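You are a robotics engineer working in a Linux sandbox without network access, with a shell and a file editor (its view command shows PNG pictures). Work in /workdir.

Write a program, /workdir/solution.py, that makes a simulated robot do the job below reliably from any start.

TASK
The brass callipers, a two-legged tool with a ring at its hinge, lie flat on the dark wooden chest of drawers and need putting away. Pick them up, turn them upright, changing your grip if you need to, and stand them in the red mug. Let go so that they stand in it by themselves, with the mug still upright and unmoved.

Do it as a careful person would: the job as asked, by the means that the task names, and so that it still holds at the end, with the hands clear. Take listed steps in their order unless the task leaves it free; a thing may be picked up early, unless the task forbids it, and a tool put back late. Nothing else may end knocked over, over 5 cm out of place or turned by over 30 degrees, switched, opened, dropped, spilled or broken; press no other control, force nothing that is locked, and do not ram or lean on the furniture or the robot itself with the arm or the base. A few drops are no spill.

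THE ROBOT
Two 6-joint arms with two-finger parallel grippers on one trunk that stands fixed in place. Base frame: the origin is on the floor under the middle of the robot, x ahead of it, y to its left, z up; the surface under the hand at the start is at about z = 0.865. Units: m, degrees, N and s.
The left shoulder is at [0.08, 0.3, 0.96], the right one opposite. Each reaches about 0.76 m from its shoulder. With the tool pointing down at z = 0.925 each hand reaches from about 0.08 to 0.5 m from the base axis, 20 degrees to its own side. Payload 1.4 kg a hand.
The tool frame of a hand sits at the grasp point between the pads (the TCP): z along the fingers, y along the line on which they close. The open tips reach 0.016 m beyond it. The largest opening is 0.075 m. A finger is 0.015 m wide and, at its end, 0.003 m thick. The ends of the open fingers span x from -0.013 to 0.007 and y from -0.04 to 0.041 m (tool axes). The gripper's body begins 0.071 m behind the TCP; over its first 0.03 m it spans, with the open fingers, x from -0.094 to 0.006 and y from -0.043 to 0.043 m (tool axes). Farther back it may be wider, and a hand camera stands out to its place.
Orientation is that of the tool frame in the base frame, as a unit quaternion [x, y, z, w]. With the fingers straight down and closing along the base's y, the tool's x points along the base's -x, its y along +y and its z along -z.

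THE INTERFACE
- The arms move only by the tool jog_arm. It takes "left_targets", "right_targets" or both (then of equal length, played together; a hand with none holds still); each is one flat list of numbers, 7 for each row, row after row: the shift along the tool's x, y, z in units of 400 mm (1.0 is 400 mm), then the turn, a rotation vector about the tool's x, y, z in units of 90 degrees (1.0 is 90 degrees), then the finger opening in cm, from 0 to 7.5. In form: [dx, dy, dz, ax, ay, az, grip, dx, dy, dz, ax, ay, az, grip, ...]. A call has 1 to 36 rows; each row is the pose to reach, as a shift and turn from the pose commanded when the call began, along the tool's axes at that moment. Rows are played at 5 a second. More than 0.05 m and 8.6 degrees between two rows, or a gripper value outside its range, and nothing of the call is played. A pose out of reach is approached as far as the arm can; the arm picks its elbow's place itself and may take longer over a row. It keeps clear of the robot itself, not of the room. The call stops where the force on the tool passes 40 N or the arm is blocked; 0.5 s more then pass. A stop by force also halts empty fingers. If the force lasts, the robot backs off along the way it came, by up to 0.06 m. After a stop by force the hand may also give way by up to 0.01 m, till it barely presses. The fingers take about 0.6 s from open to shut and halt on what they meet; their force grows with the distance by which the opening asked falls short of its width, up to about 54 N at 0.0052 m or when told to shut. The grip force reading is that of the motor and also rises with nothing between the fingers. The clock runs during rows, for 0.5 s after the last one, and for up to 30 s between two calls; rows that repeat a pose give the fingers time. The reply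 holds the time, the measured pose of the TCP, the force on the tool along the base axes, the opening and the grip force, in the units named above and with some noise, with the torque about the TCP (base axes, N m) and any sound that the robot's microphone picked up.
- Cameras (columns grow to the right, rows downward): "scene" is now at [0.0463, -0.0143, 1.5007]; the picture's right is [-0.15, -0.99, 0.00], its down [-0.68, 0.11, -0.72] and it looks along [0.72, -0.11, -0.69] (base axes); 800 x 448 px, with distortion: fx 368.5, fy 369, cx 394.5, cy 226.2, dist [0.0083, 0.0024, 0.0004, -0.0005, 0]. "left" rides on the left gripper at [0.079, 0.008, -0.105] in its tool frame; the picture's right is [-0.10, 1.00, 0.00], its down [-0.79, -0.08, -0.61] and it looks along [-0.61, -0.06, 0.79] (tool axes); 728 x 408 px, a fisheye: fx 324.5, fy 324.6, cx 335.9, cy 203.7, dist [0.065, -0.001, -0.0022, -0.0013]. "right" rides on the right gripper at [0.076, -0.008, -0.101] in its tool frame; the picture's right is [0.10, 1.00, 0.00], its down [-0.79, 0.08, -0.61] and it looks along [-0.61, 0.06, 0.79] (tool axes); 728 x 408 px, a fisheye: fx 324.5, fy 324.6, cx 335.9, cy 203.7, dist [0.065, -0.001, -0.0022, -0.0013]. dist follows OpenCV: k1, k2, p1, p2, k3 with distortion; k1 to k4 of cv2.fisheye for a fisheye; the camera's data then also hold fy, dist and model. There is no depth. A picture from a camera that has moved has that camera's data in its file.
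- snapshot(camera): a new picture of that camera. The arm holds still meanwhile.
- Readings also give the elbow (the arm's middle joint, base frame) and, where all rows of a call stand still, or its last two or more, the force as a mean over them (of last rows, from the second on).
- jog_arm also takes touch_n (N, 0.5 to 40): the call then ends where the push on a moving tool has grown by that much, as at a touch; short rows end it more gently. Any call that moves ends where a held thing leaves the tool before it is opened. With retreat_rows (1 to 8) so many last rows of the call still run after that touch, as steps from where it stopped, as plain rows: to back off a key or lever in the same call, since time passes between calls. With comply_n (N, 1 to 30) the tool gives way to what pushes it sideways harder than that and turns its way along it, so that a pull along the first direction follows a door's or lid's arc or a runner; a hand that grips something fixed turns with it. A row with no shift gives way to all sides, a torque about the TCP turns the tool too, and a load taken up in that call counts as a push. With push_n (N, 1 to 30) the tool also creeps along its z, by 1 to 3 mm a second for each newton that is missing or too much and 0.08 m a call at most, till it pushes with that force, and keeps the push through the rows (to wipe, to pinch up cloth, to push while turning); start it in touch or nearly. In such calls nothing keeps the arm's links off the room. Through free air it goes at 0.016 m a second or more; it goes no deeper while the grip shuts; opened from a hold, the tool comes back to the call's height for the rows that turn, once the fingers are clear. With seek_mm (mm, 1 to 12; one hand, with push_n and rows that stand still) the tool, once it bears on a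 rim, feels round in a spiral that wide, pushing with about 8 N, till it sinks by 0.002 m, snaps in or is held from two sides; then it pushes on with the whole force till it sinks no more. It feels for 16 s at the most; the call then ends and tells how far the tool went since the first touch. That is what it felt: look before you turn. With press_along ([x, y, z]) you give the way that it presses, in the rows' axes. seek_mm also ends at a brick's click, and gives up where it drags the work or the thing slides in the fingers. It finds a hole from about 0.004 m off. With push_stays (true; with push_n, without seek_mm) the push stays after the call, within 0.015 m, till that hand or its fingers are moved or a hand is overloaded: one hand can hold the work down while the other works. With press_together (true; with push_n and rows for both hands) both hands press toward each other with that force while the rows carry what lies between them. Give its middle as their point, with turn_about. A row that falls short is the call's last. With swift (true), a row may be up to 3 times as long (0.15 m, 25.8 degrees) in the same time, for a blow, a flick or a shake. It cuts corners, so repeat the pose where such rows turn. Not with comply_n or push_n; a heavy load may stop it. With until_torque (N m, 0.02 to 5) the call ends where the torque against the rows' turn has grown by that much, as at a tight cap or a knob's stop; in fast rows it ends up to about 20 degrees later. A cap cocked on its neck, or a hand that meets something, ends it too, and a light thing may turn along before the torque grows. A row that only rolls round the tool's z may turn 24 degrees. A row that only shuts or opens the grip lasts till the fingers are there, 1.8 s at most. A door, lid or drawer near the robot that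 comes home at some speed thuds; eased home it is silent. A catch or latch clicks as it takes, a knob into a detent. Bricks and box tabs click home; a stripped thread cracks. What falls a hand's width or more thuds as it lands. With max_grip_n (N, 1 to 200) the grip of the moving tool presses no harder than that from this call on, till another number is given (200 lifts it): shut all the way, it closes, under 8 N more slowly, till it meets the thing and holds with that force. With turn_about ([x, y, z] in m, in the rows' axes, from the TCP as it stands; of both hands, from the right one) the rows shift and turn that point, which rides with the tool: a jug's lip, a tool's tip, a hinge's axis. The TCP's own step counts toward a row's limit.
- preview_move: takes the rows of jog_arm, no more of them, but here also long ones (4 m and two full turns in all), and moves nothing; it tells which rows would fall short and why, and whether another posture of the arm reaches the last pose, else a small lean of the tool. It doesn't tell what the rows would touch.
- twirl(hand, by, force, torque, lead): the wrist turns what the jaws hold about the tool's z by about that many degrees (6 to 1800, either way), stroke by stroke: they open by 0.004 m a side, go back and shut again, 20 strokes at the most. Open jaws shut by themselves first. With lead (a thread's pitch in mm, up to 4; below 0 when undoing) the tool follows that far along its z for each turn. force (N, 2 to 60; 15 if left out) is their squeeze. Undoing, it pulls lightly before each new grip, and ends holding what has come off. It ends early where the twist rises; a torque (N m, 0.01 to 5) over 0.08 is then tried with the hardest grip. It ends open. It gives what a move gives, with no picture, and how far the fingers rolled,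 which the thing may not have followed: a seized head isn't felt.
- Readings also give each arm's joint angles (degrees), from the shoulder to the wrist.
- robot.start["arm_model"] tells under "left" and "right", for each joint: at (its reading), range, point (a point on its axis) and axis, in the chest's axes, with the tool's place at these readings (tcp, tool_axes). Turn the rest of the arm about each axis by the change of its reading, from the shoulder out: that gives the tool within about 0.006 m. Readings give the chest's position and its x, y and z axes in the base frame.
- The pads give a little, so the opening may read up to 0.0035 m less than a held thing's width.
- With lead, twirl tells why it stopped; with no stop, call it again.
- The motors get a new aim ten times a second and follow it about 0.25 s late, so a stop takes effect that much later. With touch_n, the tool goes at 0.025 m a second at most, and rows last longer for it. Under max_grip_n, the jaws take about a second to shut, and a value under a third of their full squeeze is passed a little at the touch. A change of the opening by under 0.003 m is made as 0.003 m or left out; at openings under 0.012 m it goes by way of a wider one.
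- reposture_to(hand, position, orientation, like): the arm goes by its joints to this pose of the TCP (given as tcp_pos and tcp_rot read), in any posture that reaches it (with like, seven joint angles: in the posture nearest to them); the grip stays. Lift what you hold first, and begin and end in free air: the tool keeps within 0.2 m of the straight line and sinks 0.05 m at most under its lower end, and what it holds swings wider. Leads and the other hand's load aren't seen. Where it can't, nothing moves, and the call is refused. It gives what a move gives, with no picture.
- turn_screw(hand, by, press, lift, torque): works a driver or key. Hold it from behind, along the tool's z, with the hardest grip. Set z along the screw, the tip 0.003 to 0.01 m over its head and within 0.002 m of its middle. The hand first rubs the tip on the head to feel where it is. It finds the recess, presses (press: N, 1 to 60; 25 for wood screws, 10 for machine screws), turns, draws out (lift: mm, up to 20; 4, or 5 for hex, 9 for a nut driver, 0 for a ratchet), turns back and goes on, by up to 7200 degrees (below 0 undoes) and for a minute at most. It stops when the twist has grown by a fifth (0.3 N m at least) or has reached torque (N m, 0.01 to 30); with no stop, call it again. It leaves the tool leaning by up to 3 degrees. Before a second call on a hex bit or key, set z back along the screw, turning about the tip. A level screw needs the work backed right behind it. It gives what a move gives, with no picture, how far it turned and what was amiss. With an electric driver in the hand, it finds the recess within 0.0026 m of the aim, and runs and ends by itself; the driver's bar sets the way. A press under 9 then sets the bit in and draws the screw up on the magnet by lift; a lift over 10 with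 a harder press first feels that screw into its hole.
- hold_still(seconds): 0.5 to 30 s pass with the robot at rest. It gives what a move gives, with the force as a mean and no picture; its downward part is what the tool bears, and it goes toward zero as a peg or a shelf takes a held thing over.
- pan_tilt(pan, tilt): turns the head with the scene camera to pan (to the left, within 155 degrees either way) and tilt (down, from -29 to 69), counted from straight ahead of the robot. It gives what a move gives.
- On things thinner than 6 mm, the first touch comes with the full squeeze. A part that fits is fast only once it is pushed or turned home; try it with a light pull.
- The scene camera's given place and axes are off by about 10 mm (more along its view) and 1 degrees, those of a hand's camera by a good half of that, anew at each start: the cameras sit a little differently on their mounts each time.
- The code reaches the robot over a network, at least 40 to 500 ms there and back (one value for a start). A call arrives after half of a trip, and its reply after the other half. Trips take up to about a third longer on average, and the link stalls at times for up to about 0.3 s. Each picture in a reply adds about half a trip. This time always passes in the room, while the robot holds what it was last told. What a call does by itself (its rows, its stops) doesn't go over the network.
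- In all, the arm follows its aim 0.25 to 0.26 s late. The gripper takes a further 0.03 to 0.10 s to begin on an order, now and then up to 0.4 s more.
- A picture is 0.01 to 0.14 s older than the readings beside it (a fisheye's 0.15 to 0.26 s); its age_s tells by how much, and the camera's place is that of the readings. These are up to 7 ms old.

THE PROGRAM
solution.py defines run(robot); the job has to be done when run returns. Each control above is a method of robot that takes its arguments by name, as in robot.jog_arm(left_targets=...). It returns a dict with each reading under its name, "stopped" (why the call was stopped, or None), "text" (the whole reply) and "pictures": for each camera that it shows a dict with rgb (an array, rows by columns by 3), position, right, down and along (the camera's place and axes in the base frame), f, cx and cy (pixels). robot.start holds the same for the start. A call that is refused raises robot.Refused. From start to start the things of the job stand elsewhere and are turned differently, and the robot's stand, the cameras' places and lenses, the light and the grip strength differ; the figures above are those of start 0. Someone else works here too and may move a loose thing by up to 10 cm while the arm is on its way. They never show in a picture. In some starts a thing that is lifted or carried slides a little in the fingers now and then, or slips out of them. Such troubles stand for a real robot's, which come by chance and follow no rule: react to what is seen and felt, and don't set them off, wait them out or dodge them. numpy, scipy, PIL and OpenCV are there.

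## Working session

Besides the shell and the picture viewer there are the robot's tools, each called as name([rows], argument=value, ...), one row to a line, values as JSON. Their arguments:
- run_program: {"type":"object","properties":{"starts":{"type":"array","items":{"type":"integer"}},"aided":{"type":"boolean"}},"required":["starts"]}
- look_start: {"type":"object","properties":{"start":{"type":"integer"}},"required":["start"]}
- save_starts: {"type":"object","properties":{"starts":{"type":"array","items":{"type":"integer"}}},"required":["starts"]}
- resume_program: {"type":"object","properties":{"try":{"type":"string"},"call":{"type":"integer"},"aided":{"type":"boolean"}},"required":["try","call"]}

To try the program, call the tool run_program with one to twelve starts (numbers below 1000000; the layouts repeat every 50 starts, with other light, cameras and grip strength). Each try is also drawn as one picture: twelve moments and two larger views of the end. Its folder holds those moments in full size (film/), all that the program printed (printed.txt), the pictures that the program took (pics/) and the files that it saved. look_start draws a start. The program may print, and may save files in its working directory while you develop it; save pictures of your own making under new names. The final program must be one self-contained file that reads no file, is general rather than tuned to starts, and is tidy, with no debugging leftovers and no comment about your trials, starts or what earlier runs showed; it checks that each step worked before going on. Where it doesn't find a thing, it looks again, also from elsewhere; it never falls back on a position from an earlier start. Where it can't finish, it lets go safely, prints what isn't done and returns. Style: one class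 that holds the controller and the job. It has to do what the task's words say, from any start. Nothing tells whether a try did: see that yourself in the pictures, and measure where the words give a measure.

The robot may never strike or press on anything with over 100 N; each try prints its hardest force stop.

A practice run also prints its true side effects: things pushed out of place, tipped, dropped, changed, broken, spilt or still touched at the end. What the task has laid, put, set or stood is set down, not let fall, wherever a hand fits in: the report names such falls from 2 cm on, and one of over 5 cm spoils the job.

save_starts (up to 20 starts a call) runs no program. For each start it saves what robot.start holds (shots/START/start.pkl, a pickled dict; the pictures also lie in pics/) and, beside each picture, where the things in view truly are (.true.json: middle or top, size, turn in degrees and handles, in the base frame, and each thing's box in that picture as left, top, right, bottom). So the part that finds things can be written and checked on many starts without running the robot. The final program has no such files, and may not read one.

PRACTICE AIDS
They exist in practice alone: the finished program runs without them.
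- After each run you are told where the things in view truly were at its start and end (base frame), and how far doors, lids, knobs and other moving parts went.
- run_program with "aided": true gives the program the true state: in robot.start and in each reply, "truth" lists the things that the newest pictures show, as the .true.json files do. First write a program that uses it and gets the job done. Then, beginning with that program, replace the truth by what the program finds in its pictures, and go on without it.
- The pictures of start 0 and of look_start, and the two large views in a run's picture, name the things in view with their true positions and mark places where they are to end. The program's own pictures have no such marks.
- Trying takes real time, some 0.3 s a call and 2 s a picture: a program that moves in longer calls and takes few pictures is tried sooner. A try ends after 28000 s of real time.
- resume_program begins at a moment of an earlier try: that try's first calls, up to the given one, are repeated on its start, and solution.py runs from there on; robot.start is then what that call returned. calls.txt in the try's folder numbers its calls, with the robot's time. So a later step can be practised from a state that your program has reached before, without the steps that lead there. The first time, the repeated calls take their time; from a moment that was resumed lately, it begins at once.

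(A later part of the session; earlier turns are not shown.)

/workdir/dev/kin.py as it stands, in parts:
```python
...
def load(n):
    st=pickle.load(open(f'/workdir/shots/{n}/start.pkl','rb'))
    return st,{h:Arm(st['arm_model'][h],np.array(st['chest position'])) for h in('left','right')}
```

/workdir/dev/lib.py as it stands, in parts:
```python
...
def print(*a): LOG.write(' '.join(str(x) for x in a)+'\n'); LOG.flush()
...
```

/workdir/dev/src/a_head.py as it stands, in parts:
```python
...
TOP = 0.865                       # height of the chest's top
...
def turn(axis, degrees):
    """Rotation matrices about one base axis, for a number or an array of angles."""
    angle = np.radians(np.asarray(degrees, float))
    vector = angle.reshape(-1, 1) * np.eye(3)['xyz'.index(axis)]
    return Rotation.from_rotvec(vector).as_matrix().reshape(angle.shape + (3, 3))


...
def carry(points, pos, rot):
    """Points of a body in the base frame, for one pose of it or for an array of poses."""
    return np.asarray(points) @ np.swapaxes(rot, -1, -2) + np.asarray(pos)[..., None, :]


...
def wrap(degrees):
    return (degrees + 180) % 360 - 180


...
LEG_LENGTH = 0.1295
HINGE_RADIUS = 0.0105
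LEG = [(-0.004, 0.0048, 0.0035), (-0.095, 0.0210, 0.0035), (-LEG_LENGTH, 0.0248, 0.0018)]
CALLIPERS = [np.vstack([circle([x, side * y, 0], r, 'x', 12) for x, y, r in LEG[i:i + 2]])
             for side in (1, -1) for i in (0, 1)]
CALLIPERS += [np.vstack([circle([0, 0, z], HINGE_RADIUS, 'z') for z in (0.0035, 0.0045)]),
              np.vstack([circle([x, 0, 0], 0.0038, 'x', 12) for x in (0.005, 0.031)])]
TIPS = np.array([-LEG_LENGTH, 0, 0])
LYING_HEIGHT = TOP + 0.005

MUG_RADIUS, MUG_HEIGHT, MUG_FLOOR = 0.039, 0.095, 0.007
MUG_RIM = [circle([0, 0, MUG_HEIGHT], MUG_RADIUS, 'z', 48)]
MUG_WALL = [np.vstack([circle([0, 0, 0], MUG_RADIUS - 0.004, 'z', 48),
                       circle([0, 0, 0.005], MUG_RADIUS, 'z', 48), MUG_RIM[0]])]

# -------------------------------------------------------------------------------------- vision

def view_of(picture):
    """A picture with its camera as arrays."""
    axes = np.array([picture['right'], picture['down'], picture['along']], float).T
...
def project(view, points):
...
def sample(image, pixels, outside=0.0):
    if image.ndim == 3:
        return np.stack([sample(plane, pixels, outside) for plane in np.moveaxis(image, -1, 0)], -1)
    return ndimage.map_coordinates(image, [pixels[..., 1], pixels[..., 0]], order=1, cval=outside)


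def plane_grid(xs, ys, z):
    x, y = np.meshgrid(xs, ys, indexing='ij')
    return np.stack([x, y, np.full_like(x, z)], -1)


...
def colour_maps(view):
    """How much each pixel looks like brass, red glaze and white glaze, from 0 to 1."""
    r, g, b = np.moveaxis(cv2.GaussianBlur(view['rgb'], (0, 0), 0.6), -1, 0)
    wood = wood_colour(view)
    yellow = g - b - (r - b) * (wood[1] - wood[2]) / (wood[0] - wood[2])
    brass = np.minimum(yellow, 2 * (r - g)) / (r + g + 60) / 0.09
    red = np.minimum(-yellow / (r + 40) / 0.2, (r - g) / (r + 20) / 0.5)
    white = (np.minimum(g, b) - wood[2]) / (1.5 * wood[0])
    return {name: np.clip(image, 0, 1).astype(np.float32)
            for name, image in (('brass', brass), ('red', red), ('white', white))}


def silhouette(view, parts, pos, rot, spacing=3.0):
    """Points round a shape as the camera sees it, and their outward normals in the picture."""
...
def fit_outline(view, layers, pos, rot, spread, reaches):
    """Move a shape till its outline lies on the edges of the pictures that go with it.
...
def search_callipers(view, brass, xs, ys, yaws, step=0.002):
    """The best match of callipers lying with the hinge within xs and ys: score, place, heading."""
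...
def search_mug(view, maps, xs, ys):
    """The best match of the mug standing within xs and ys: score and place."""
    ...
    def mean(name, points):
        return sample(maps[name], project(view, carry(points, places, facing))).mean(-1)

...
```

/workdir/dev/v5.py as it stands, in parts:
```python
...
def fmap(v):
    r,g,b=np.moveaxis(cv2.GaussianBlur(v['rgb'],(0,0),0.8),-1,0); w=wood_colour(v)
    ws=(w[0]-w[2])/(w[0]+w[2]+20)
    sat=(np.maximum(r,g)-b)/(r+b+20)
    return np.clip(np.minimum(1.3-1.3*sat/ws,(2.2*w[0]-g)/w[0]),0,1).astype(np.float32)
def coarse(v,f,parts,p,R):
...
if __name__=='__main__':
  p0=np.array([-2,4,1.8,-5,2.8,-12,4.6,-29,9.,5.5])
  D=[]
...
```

View /workdir/dev/z.png

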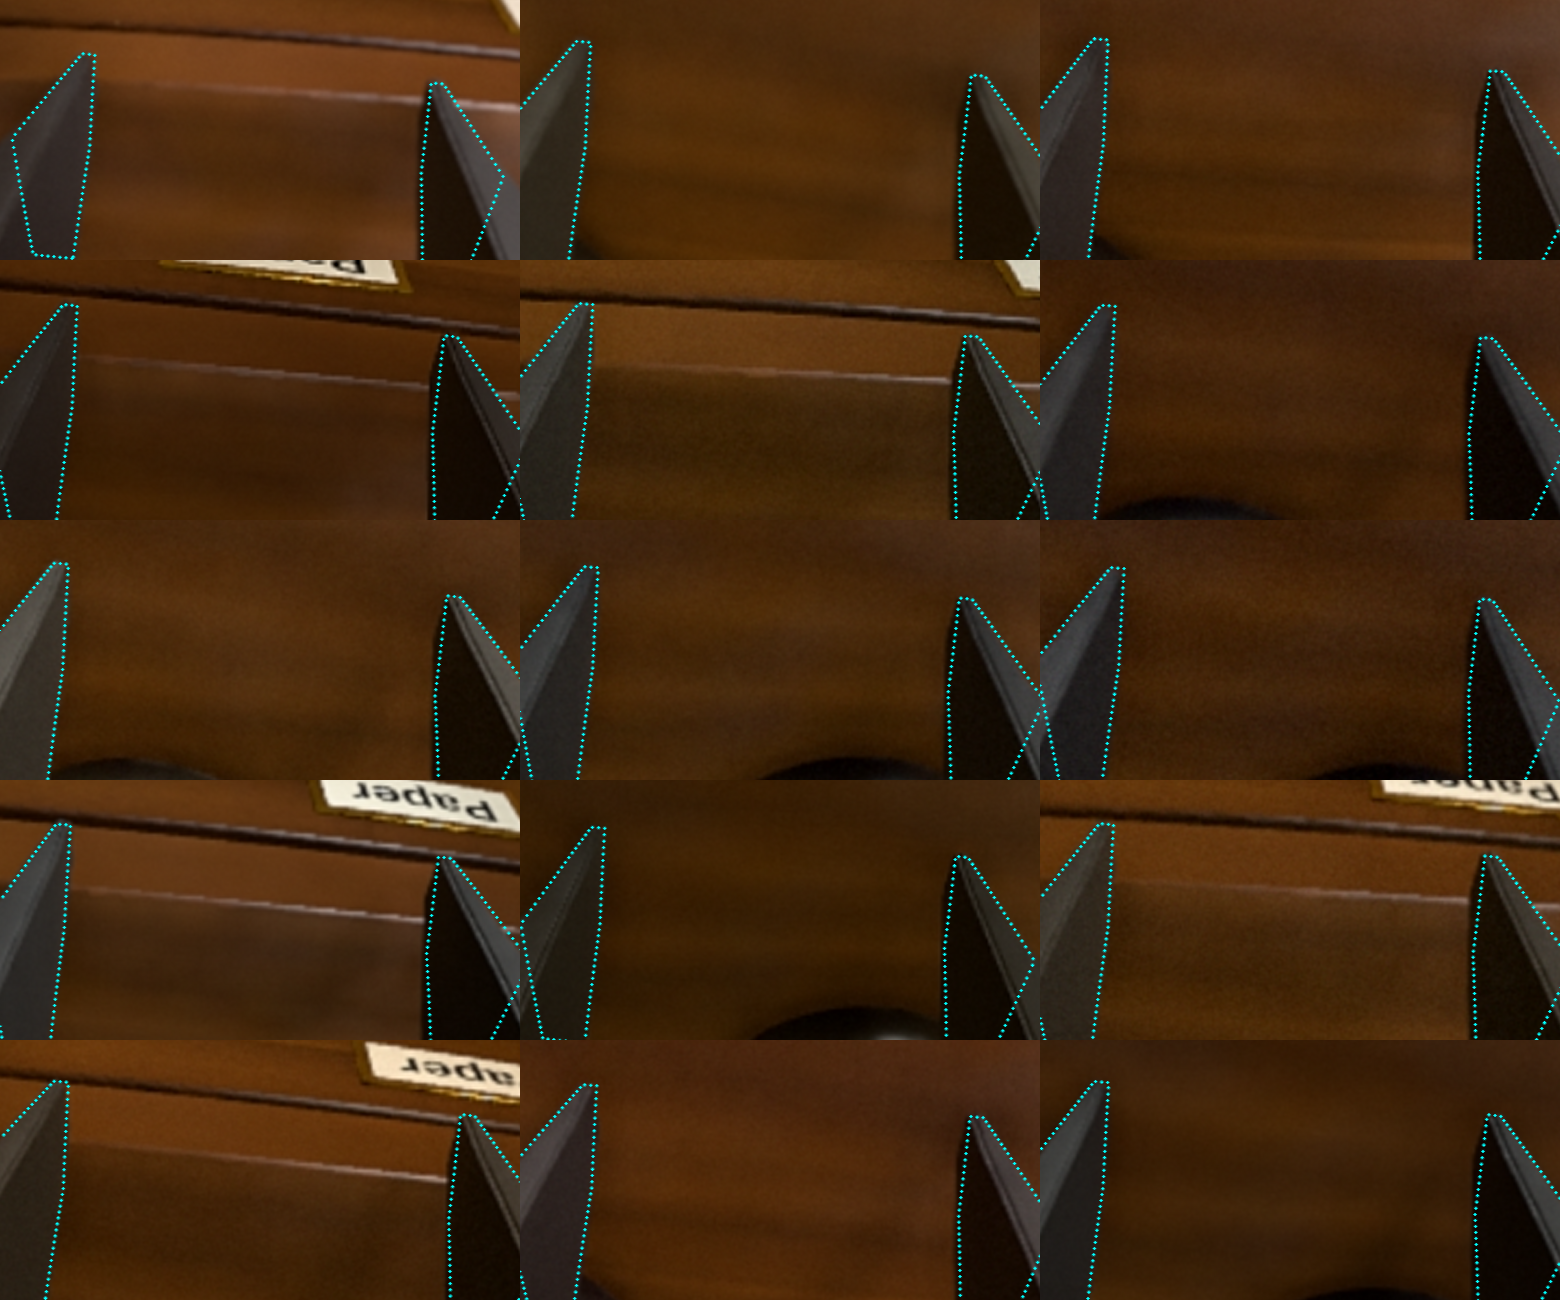

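```bash
cd /workdir && python3 - <<'E'
s=open('dev/v5.py').read()
s=s.replace("np.minimum(1.3-1.3*sat/ws,(2.2*w[0]-g)/w[0])","np.minimum(1.15-(np.maximum(r,g)-b)/(0.8*(w[0]-w[2])),(2.2*w[0]-g)/w[0])")
s=s.replace("p0=np.array([-2,4,1.8,-5,2.8,-12,4.6,-29,9.,5.5])","p0=np.array([1,5,2.6,-3,2.8,-12.5,4.4,-27,9.,5.5])")
open('dev/v5.py','w').write(s)
E
python3 dev/v5.py | tail -2
cat > dev/v6.py <<'E'
import sys,time,pickle,json; sys.path.insert(0,'/workdir/dev/src')
from a_head import *
ims=[]
xs=np.arange(0.2,1.0,0.003); ys=np.arange(-0.75,0.45,0.003)
for s in range(0,30,2):
    st=pickle.load(open(f'/workdir/shots/{s}/start.pkl','rb'))
    t={x['name']:x for x in json.load(open(f'/workdir/shots/{s}/pics/000_scene.true.json'))['things']}
    v=view_of(st['pictures']['scene'])
    im=sample(v['rgb'],project(v,plane_grid(xs,ys,TOP)))
    im=(im*1.6).clip(0,255).astype(np.uint8)
    e=t['brass map callipers']['centre'][0]-0.22
    im[np.argmin(abs(xs-e)),:20]=(0,255,255)
    ims.append(im[::-1,::-1])
ims.append(ims[0]*0)
cv2.imwrite('/workdir/dev/z.png',np.vstack([np.hstack(ims[i:i+4]) for i in range(0,len(ims),4)])[...,::-1])
E
python3 dev/v6.py
```

```text
mean [ 0.29  0.32 -0.58  0.64] sd [4.15 3.65 5.93 0.01] min share 0.6160653829574585
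9 [  4.     4.08   2.6   -5.37   2.49 -13.83   4.   -28.45   8.56   6.64] -0.5550605555900153
```

View /workdir/dev/z.png

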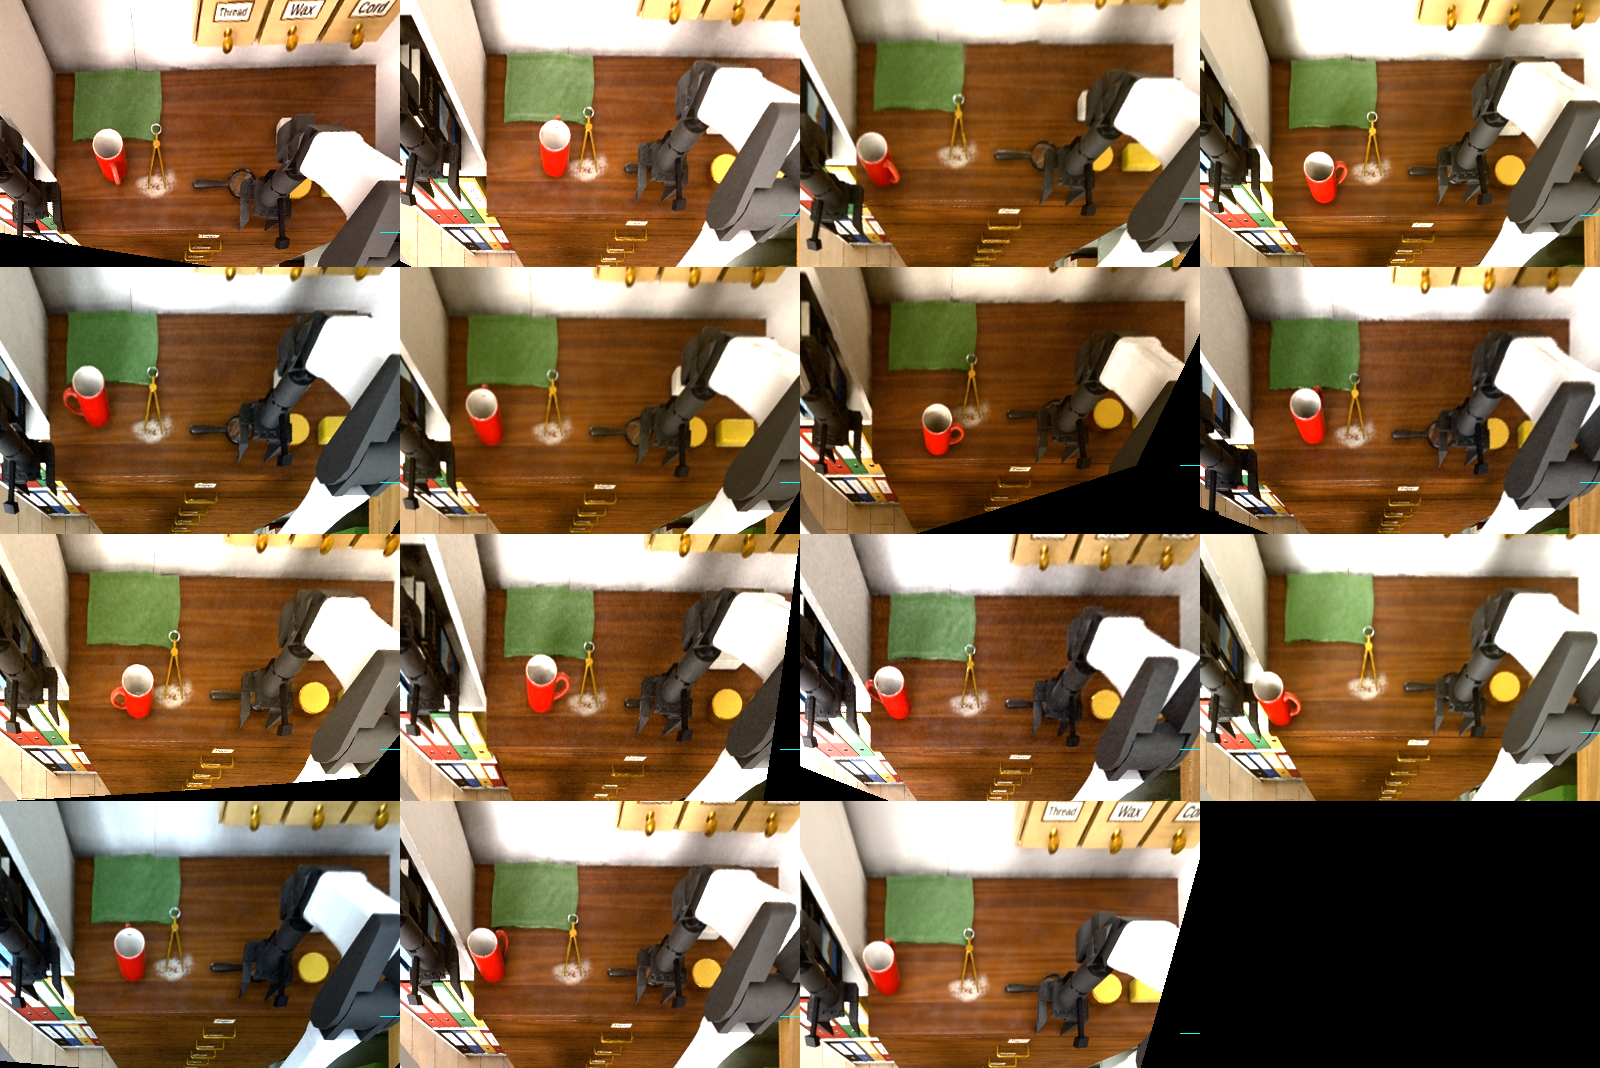

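```bash
cd /workdir && cat > dev/v7.py <<'E'
import sys,time,pickle,json; sys.path.insert(0,'/workdir/dev/src')
from a_head import *
def front_edge(view):
    xs, ys = np.arange(0.22, 0.52, 0.001), np.arange(-0.2, 0.16, 0.004)
    best=(0,None,None,None)
    for slope in np.arange(-0.06,0.061,0.006):
        grid=plane_grid(xs,ys,TOP); grid[...,0]+=slope*grid[...,1]
        rgb=sample(view['rgb'],project(view,grid),np.nan)
        light=np.log(rgb.sum(-1)+10)
        ridge=np.nan_to_num(light[3:-3]-(light[:-6]+light[6:])/2)
        line=np.clip(ridge,-0.15,0.15).mean(1)
        gap=ndimage.minimum_filter1d(line,7)
        score=line[14:]-gap[:-14]
        i=score.argmax()
        if score[i]>best[0]: best=(score[i],xs[17+i],slope,line,score)
    return best
import matplotlib; matplotlib.use('Agg'); import matplotlib.pyplot as plt
fig,ax=plt.subplots(10,3,figsize=(16,12))
for s in range(30):
    st=pickle.load(open(f'/workdir/shots/{s}/start.pkl','rb'))
    t={x['name']:x for x in json.load(open(f'/workdir/shots/{s}/pics/000_scene.true.json'))['things']}
    v=view_of(st['pictures']['scene']); m=colour_maps(v)
    h=np.array(t['brass map callipers']['centre'])+[0.0345,0,0]
    sc,p,yaw=search_callipers(v,m['brass'],(h[0]-.05,h[0]+.05),(h[1]-.05,h[1]+.05),np.arange(-6,7,2))
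    P,R,sh=fit_outline(v,[(m['brass'],CALLIPERS)],p+[0,0,0.003],turn('z',yaw),[.01,.01,.0001,.05,.05,5],(3,2,2))
    e=P[0]-0.0345-0.22
    b=front_edge(v); print(s,'%.3f'%b[0],'err %.0f'%((b[1]-e)*1000),'slope %.3f'%b[2],end=' | ')
    a=ax.flat[s]; a.plot((np.arange(0.22,0.52,0.001)[3:-3]-e)*1000,b[3]); a.axvline((b[1]-e)*1000,c='r',lw=.5); a.set_xlim(-100,100)
plt.tight_layout(); plt.savefig('/workdir/dev/z.png')
E
python3 dev/v7.py
```

```text
Traceback (most recent call last):
  File "/workdir/dev/v7.py", line 17, in <module>
    import matplotlib; matplotlib.use('Agg'); import matplotlib.pyplot as plt
    ^^^^^^^^^^^^^^^^^
ModuleNotFoundError: No module named 'matplotlib'
```

View /workdir/dev/z.png

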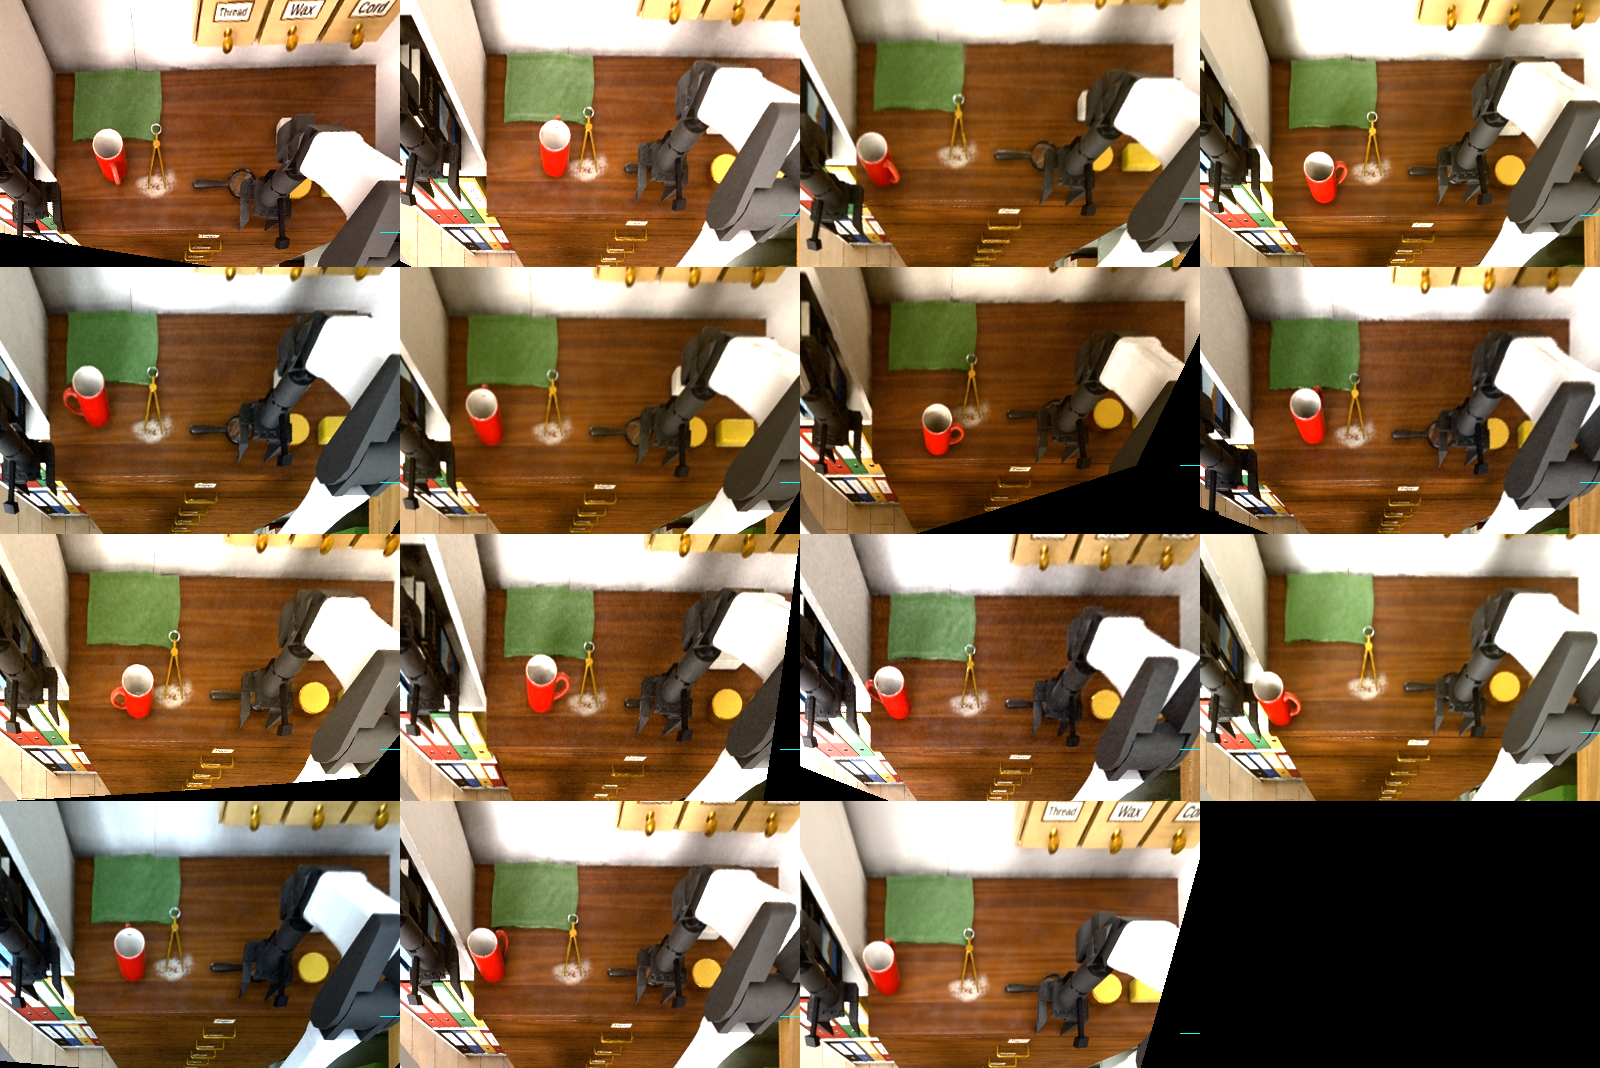

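```bash
cd /workdir && python3 - <<'E'
s=open('dev/v7.py').read()
s=s.replace("import matplotlib; matplotlib.use('Agg'); import matplotlib.pyplot as plt\nfig,ax=plt.subplots(10,3,figsize=(16,12))\n","")
a=s.index("    b=front_edge(v)")
s=s[:a]+'''    b=front_edge(v); X=(np.arange(0.22,0.52,0.001)[17:-3]-e)*1000; sc=b[4]
    pk=[i for i in np.argsort(-sc) if sc[i]==sc[max(0,i-6):i+7].max()][:4]
    print(s,'slope %.3f'%b[2],[(int(X[i]),round(float(sc[i]),3)) for i in pk])
'''
open('dev/v7.py','w').write(s)
E
python3 dev/v7.py
```

```text
0 slope -0.012 [(4, 0.207), (-5, 0.178), (-19, 0.178), (-41, 0.124)]
1 slope -0.012 [(4, 0.185), (-24, 0.154), (-45, 0.14), (-9, 0.118)]
2 slope -0.000 [(5, 0.222), (-10, 0.142), (18, 0.106), (-3, 0.103)]
3 slope 0.024 [(11, 0.27), (-7, 0.157), (-84, 0.14), (24, 0.119)]
4 slope 0.006 [(3, 0.166), (-56, 0.156), (-92, 0.102), (-113, 0.101)]
5 slope -0.000 [(1, 0.206), (-15, 0.155), (-60, 0.147), (-106, 0.128)]
6 slope -0.012 [(7, 0.229), (-7, 0.165), (-37, 0.148), (-51, 0.144)]
7 slope 0.006 [(-6, 0.206), (-22, 0.19), (-94, 0.142), (-74, 0.126)]
8 slope -0.000 [(-2, 0.188), (-71, 0.136), (-18, 0.124), (-35, 0.109)]
9 slope -0.000 [(6, 0.272), (-11, 0.206), (-54, 0.186), (-89, 0.178)]
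10 slope -0.000 [(0, 0.141), (-68, 0.113), (-54, 0.101), (-32, 0.099)]
11 slope 0.012 [(6, 0.255), (-12, 0.181), (-5, 0.157), (19, 0.109)]
12 slope -0.006 [(6, 0.254), (-52, 0.176), (-10, 0.15), (-45, 0.147)]
13 slope 0.024 [(10, 0.157), (-33, 0.113), (-90, 0.106), (-20, 0.103)]
14 slope -0.012 [(2, 0.198), (-27, 0.153), (-11, 0.139), (-39, 0.128)]
15 slope -0.000 [(1, 0.198), (-66, 0.168), (-18, 0.136), (-163, 0.117)]
16 slope 0.012 [(-3, 0.187), (-17, 0.132), (-33, 0.128), (-130, 0.113)]
17 slope 0.006 [(4, 0.153), (-23, 0.114), (-8, 0.096), (-65, 0.073)]
18 slope 0.006 [(4, 0.217), (-11, 0.136), (-45, 0.116), (-65, 0.098)]
19 slope -0.000 [(3, 0.225), (-12, 0.145), (-84, 0.12), (-43, 0.108)]
20 slope -0.000 [(13, 0.153), (-17, 0.131), (-30, 0.131), (-87, 0.102)]
21 slope -0.006 [(9, 0.196), (-5, 0.14), (-22, 0.131), (-57, 0.121)]
22 slope -0.000 [(7, 0.235), (-56, 0.16), (-11, 0.132), (-3, 0.116)]
23 slope -0.006 [(6, 0.156), (-23, 0.115), (-56, 0.108), (-73, 0.102)]
24 slope -0.000 [(10, 0.206), (-21, 0.125), (-43, 0.119), (-73, 0.115)]
25 slope -0.006 [(1, 0.273), (-59, 0.205), (-16, 0.202), (-96, 0.152)]
26 slope 0.006 [(15, 0.227), (0, 0.149), (-72, 0.12), (-81, 0.114)]
27 slope -0.012 [(10, 0.171), (-35, 0.114), (-22, 0.113), (-4, 0.107)]
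28 slope -0.006 [(8, 0.187), (21, 0.12), (-19, 0.119), (-3, 0.106)]
29 slope -0.012 [(6, 0.287), (-12, 0.214), (-5, 0.182), (-58, 0.179)]
```

```bash
cd /workdir && python3 - <<'E'
s=open('dev/src/a_head.py').read()
s=s.replace("HINGE_RADIUS = 0.0105","HINGE_RADIUS = 0.0112")
s=s.replace("LEG = [(-0.004, 0.0048, 0.0035), (-0.095, 0.0210, 0.0035), (-LEG_LENGTH, 0.0248, 0.0018)]","LEG = [(-0.004, 0.0048, 0.0036), (-0.0965, 0.0213, 0.0036), (-LEG_LENGTH, 0.0248, 0.0018)]")
s=s.replace("for z in (0.0035, 0.0045)]","for z in (0.003, 0.004)]").replace("0.0038, 'x', 12) for x in (0.005, 0.031)","0.0043, 'x', 12) for x in (0.005, 0.0325)")
s=s.replace('''TIPS = np.array([-LEG_LENGTH, 0, 0])
''','''TIPS = np.array([-LEG_LENGTH, 0, 0])
BALANCE = np.array([-0.035, 0, 0])
CALLIPERS_BALLS = np.array([(x, side * y, 0, r) for side in (1, -1) for x, y, r in (
    (0.043, 0, 0.016), (0.02, 0, 0.006), (0, 0, 0.011), (-0.03, 0.009, 0.004),
    (-0.06, 0.015, 0.004), (-0.095, 0.021, 0.004), (-LEG_LENGTH, 0.025, 0.002))])
''')
s=s.replace('''

# -------------------------------------------------------------------------------------- vision
''','''

def finger_ends(gap):
    """The last 30 mm of both fingers, in the tool frame."""
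    sections = [(0.016, 0.003, 0.004, 0.0026), (0.0145, -0.0054, 0.0066, 0.0026),
                (0.006, -0.0138, 0.0066, 0.004), (-0.016, -0.0285, 0.0066, 0.0086)]
    return [np.array([[x, side * (gap / 2 + y), z] for z, back, front, thick in sections
                      for x in (back, front) for y in (0, thick)]) for side in (1, -1)]


def hand_balls(gap):
    """Balls (x, y, z, radius) that cover a hand and its camera; the fingertips come first."""
    fingers = [(x, side * (gap / 2 + y), z, r) for x, y, z, r in (
        (0, 0.002, 0.009, 0.007), (-0.008, 0.004, -0.014, 0.015), (-0.016, 0.006, -0.048, 0.024))
        for side in (1, -1)]
    body = [(-0.02, 0.03, -0.085, 0.026), (-0.02, -0.03, -0.085, 0.026), (-0.044, 0, -0.11, 0.05),
            (-0.044, 0, -0.17, 0.05), (0.04, 0, -0.115, 0.015), (0.087, 0, -0.113, 0.022)]
    return np.array(fingers + body)


# -------------------------------------------------------------------------------------- vision
''')
s=s.replace('''"""How much each pixel looks like brass, red glaze and white glaze, from 0 to 1."""''','''"""How much each pixel looks like brass, red or white glaze, a finger or wood, from 0 to 1."""''')
s=s.replace('''    return {name: np.clip(image, 0, 1).astype(np.float32)
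            for name, image in (('brass', brass), ('red', red), ('white', white))}
''','''    tint = (np.maximum(r, g) - b) / (wood[0] - wood[2])
    finger = np.minimum(1.15 - tint / 0.8, 2.2 - g / wood[0])
    richness = (r - b) / (r + b + 20) * (wood[0] + wood[2] + 20) / (wood[0] - wood[2])
    brown = np.minimum(richness, 1 - abs(yellow) / (r + g + 60) / 0.12)
    maps = {'brass': brass, 'red': red, 'white': white, 'finger': finger, 'wood': brown}
    return {name: np.clip(image, 0, 1).astype(np.float32) for name, image in maps.items()}
''')
s+='''

def handle_headings(view, red, mug):
    """The headings in which the mug's handle may point: where it is seen, or else hidden."""
    headings = np.arange(0, 360, 10)
    bow = [[r, 0, z] for r, z in ((0.056, 0.081), (0.066, 0.073), (0.071, 0.058), (0.068, 0.042),
                                  (0.058, 0.028))]
    pixels = project(view, carry(bow, mug, turn('z', headings)))
    body = cv2.convexHull(project(view, MUG_WALL[0] + mug).astype(np.float32))
    open_to_view = np.array([[cv2.pointPolygonTest(body, p.tolist(), True) < -2 for p in row]
                             for row in pixels])
    seen = sample(ndimage.maximum_filter(red, 3), pixels)
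    score = ((np.minimum(seen, 0.6) - 0.3) * open_to_view).sum(1)
    return headings[score >= min(score.max() - 0.15, 0.6 * score.max())]


def front_edge(view):
    """Where the top ends toward the robot: a glint with the top drawer's dark gap below it."""
    xs = np.arange(0.22, 0.52, 0.001)
    scores = []
    for slope in np.arange(-0.048, 0.05, 0.006):
        grid = plane_grid(xs, np.arange(-0.2, 0.16, 0.004), TOP)
        grid[..., 0] += slope * grid[..., 1]
        light = np.log(sample(view['rgb'], project(view, grid), np.nan).sum(-1) + 10)
        ridge = np.nan_to_num(light[3:-3] - (light[:-6] + light[6:]) / 2)
        line = np.clip(ridge, -0.15, 0.15).mean(1)
        scores.append(line[14:] - ndimage.minimum_filter1d(line, 7)[:-14])
    score = max(scores, key=np.max)
    return xs[17:-3][score > 0.85 * score.max()].max() - 0.005


def finger_offset(view, image, pos, rot, gap):
    """How far from their read place the camera shows its own fingers, or None."""
    parts = finger_ends(gap)
    points, normals = silhouette(view, parts, pos, rot, 5)
    across, ahead = np.arange(-0.018, 0.0181, 0.002), np.arange(-0.024, 0.0241, 0.006)
    shifts = np.stack(np.meshgrid(across, across, ahead), -1).reshape(-1, 3) @ view['rot'].T
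    pixels = project(view, carry(points, pos + shifts, rot))
    score = (sample(image, pixels - 3 * normals) - sample(image, pixels + 3 * normals)).mean(1)
    found, _, (share,) = fit_outline(view, [(image, parts)], pos + shifts[score.argmax()], rot,
                                     [0.01] * 3 + [0.5] * 3, (6, 4, 2))
    return found - pos if share > 0.45 else None
'''
open('dev/src/a_head.py','w').write(s)
E
cat > dev/v8.py <<'E'
import sys,time,pickle,json; sys.path.insert(0,'/workdir/dev/src')
from a_head import *
ims=[]
xs=np.arange(0.2,1.0,0.003); ys=np.arange(-0.75,0.45,0.003)
for s in range(30):
    st=pickle.load(open(f'/workdir/shots/{s}/start.pkl','rb'))
    t={x['name']:x for x in json.load(open(f'/workdir/shots/{s}/pics/000_scene.true.json'))['things']}
    v=view_of(st['pictures']['scene']); m=colour_maps(v)
    ms,mp=search_mug(v,m,(0.28,0.85),(-0.6,0.4))
    MP,MR,msh=fit_outline(v,[(m['red'],MUG_WALL),(m['white'],MUG_RIM)],mp,np.eye(3),[.015,.015,.001,.5,.5,.01],(5,3,2))
    hh=handle_headings(v,m['red'],MP); ty=t.get('red mug',{}).get('yaw',0)
    e=front_edge(v)
    vr=view_of(st['pictures']['right']); p=np.array(st['right_tcp_pos']); R=Rotation.from_quat(st['right_tcp_rot']).as_matrix()
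    fo=finger_offset(vr,colour_maps(vr)['finger'],p,R,0.075)
    print(s,ty,sorted(wrap(hh-ty).astype(int).tolist()),'edge %.0f'%((e-t['brass map callipers']['centre'][0]+0.22)*1000),np.round(fo@R*1000,1))
    px=project(v,plane_grid(xs,ys,TOP))
    w=cv2.GaussianBlur(sample(m['wood'],px),(0,0),0.8); wh=sample(m['white'],px)
    im=np.zeros(w.shape+(3,),np.uint8); im[w>0.5]=(120,80,40); im[(w<=0.5)&(wh>0.25)]=(200,200,200); im[np.argmin(abs(xs-e))]=(0,255,255)
    if s%2==0: ims.append(im[::-1,::-1])
ims.append(ims[0]*0)
cv2.imwrite('/workdir/dev/z.png',np.vstack([np.hstack(ims[i:i+4]) for i in range(0,len(ims),4)])[...,::-1])
E
python3 dev/v8.py
```

```text
0 -166.0 [-4, 6] edge 3 [-9.1 -3.8 17.1]
1 -179.0 [-11, -1, 9] edge -27 [ 2.2 -1.5 -4.4]
2 -7.0 [-173, -163, -153, -3, 7, 17, 167, 177] edge 3 [-2.4  0.6 -8.6]
3 -103.0 [-17, -7, 3, 13] edge 14 [-2.1 -0.5 -1.1]
4 -129.0 [9] edge -10 [ 0.7  1.4 -3.3]
5 -156.0 [-174, -34, -24, -14, -4, 6, 16, 156, 166, 176] edge 0 [0.1 3.4 0.6]
6 -71.0 [-9, 1, 11] edge -8 [ 3.9  2.9 -3.6]
7 -7.0 [167] edge 16 [-1.1  1.8  2. ]
8 102.0 [-12, -2, 8, 18] edge 14 [-3.3 -2.8  3.5]
9 36.0 [-6, 4, 134, 144] edge 11 [ 1.5  8.  -1.9]
10 -4.0 [-6, 174] edge 10 [-8.3  0.8  2.7]
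11 46.0 [-6, 4] edge 17 [-0.   0.8 -1.4]
12 -99.0 [-11, -1, 9] edge 15 [ 6.7 -6.6 -8.1]
13 -143.0 [3] edge 8 [ 1.2 -5.3 -1.3]
14 -26.0 [-4, 6] edge 1 [ 1.8  2.4 -5.1]
15 -79.0 [-21, -11, -1, 9] edge 11 [ 0.6  5.  -2.4]
16 108.0 [-8, 2, 12] edge 20 [ 1.5  0.5 -4.1]
17 -126.0 [-4, 6] edge 11 [2.  2.6 1. ]
18 -90.0 [-10, 0, 10] edge 0 [-3.5  4.7  0.3]
19 58.0 [-8, 2] edge 20 [ 7.2  0.4 -5.5]
20 82.0 [-2, 8] edge -1 [-1.  -1.3  4.8]
21 97.0 [-7, 3, 13] edge -15 [11.4 -1.7 -9.3]
22 0 [-120, -110, -100, -90] edge -1 [ 4.8 -3.6 -8.5]
23 -119.0 [-1, 9] edge 10 [-0.5  0.3  0.4]
24 6.0 [-176, -6, 4, 164, 174] edge 8 [-3.1  9.1 10. ]
25 4.0 [-144, 166] edge 1 [-2.8 -4.5 13.3]
26 -46.0 [-4, 6] edge -2 [ 1.  -4.7 -3.5]
27 97.0 [-7, 3, 13] edge -5 [-3.7  2.9  1.5]
28 -22.0 [-8, 2] edge -5 [ 3.7  0.6 -1.5]
29 -37.0 [-3, 7] edge 11 [-1.5 -2.3  0.6]
```

View /workdir/dev/z.png

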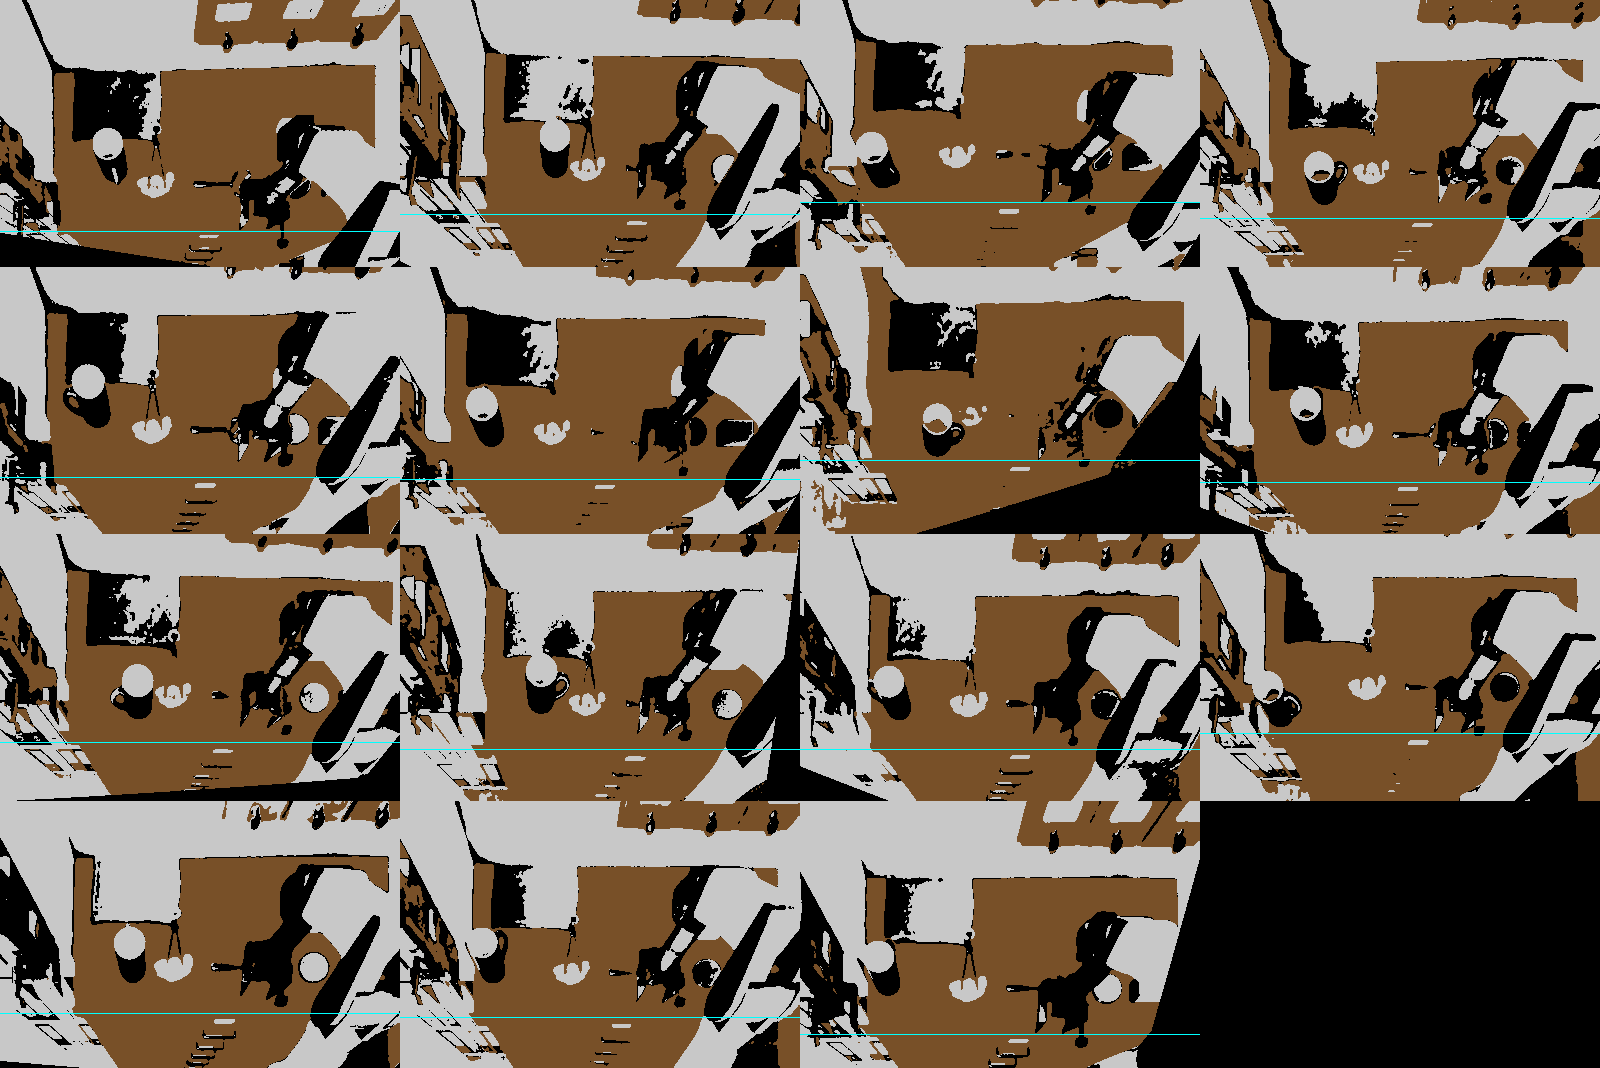

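```bash
cd /workdir && python3 - <<'E'
s=open('dev/src/a_head.py').read()
s=s.replace("return headings[score >= min(score.max() - 0.15, 0.6 * score.max())]","return headings[score > score.max() - 0.65]")
a=s.index("    richness = "); b=s.index("    return {name: np.clip(image")
s=s[:a]+'''    clutter = np.maximum(np.minimum(1.5 - tint / 0.5, 2 - g / wood[1]),
                         abs(yellow) / (r + g + 60) / 0.12)
    maps = {'brass': brass, 'red': red, 'white': white, 'finger': finger, 'clutter': clutter}
'''+s[b:]
s=s.replace("a finger or wood, from 0 to 1","a finger or clutter, 0 to 1")
open('dev/src/a_head.py','w').write(s)
s=open('dev/v8.py').read()
s=s.replace("sample(m['wood'],px)","1-sample(m['clutter'],px,1)").replace("im[(w<=0.5)&(wh>0.25)]","im[(w>0.5)&(wh>0.3)]")
s=s.replace("print(s,ty,sorted(wrap(hh-ty).astype(int).tolist()),'edge %.0f'%((e-t['brass map callipers']['centre'][0]+0.22)*1000),np.round(fo@R*1000,1))","print(s,len(hh),abs(wrap(hh-ty)).min(),end=' | ')")
open('dev/v8.py','w').write(s)
E
python3 dev/v8.py
```

```text
0 9 4.0 | 1 4 1.0 | 2 15 3.0 | 3 4 3.0 | 4 1 9.0 | 5 16 4.0 | 6 3 1.0 | 7 15 3.0 | 8 4 2.0 | 9 16 4.0 | 10 15 4.0 | 11 15 4.0 | 12 3 1.0 | 13 15 3.0 | 14 2 4.0 | 15 4 1.0 | 16 3 2.0 | 17 3 4.0 | 18 3 0.0 | 19 2 2.0 | 20 2 2.0 | 21 3 3.0 | 22 4 90 | 23 2 1.0 | 24 10 4.0 | 25 10 4.0 | 26 2 4.0 | 27 3 3.0 | 28 2 2.0 | 29 2 3.0 | 
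```

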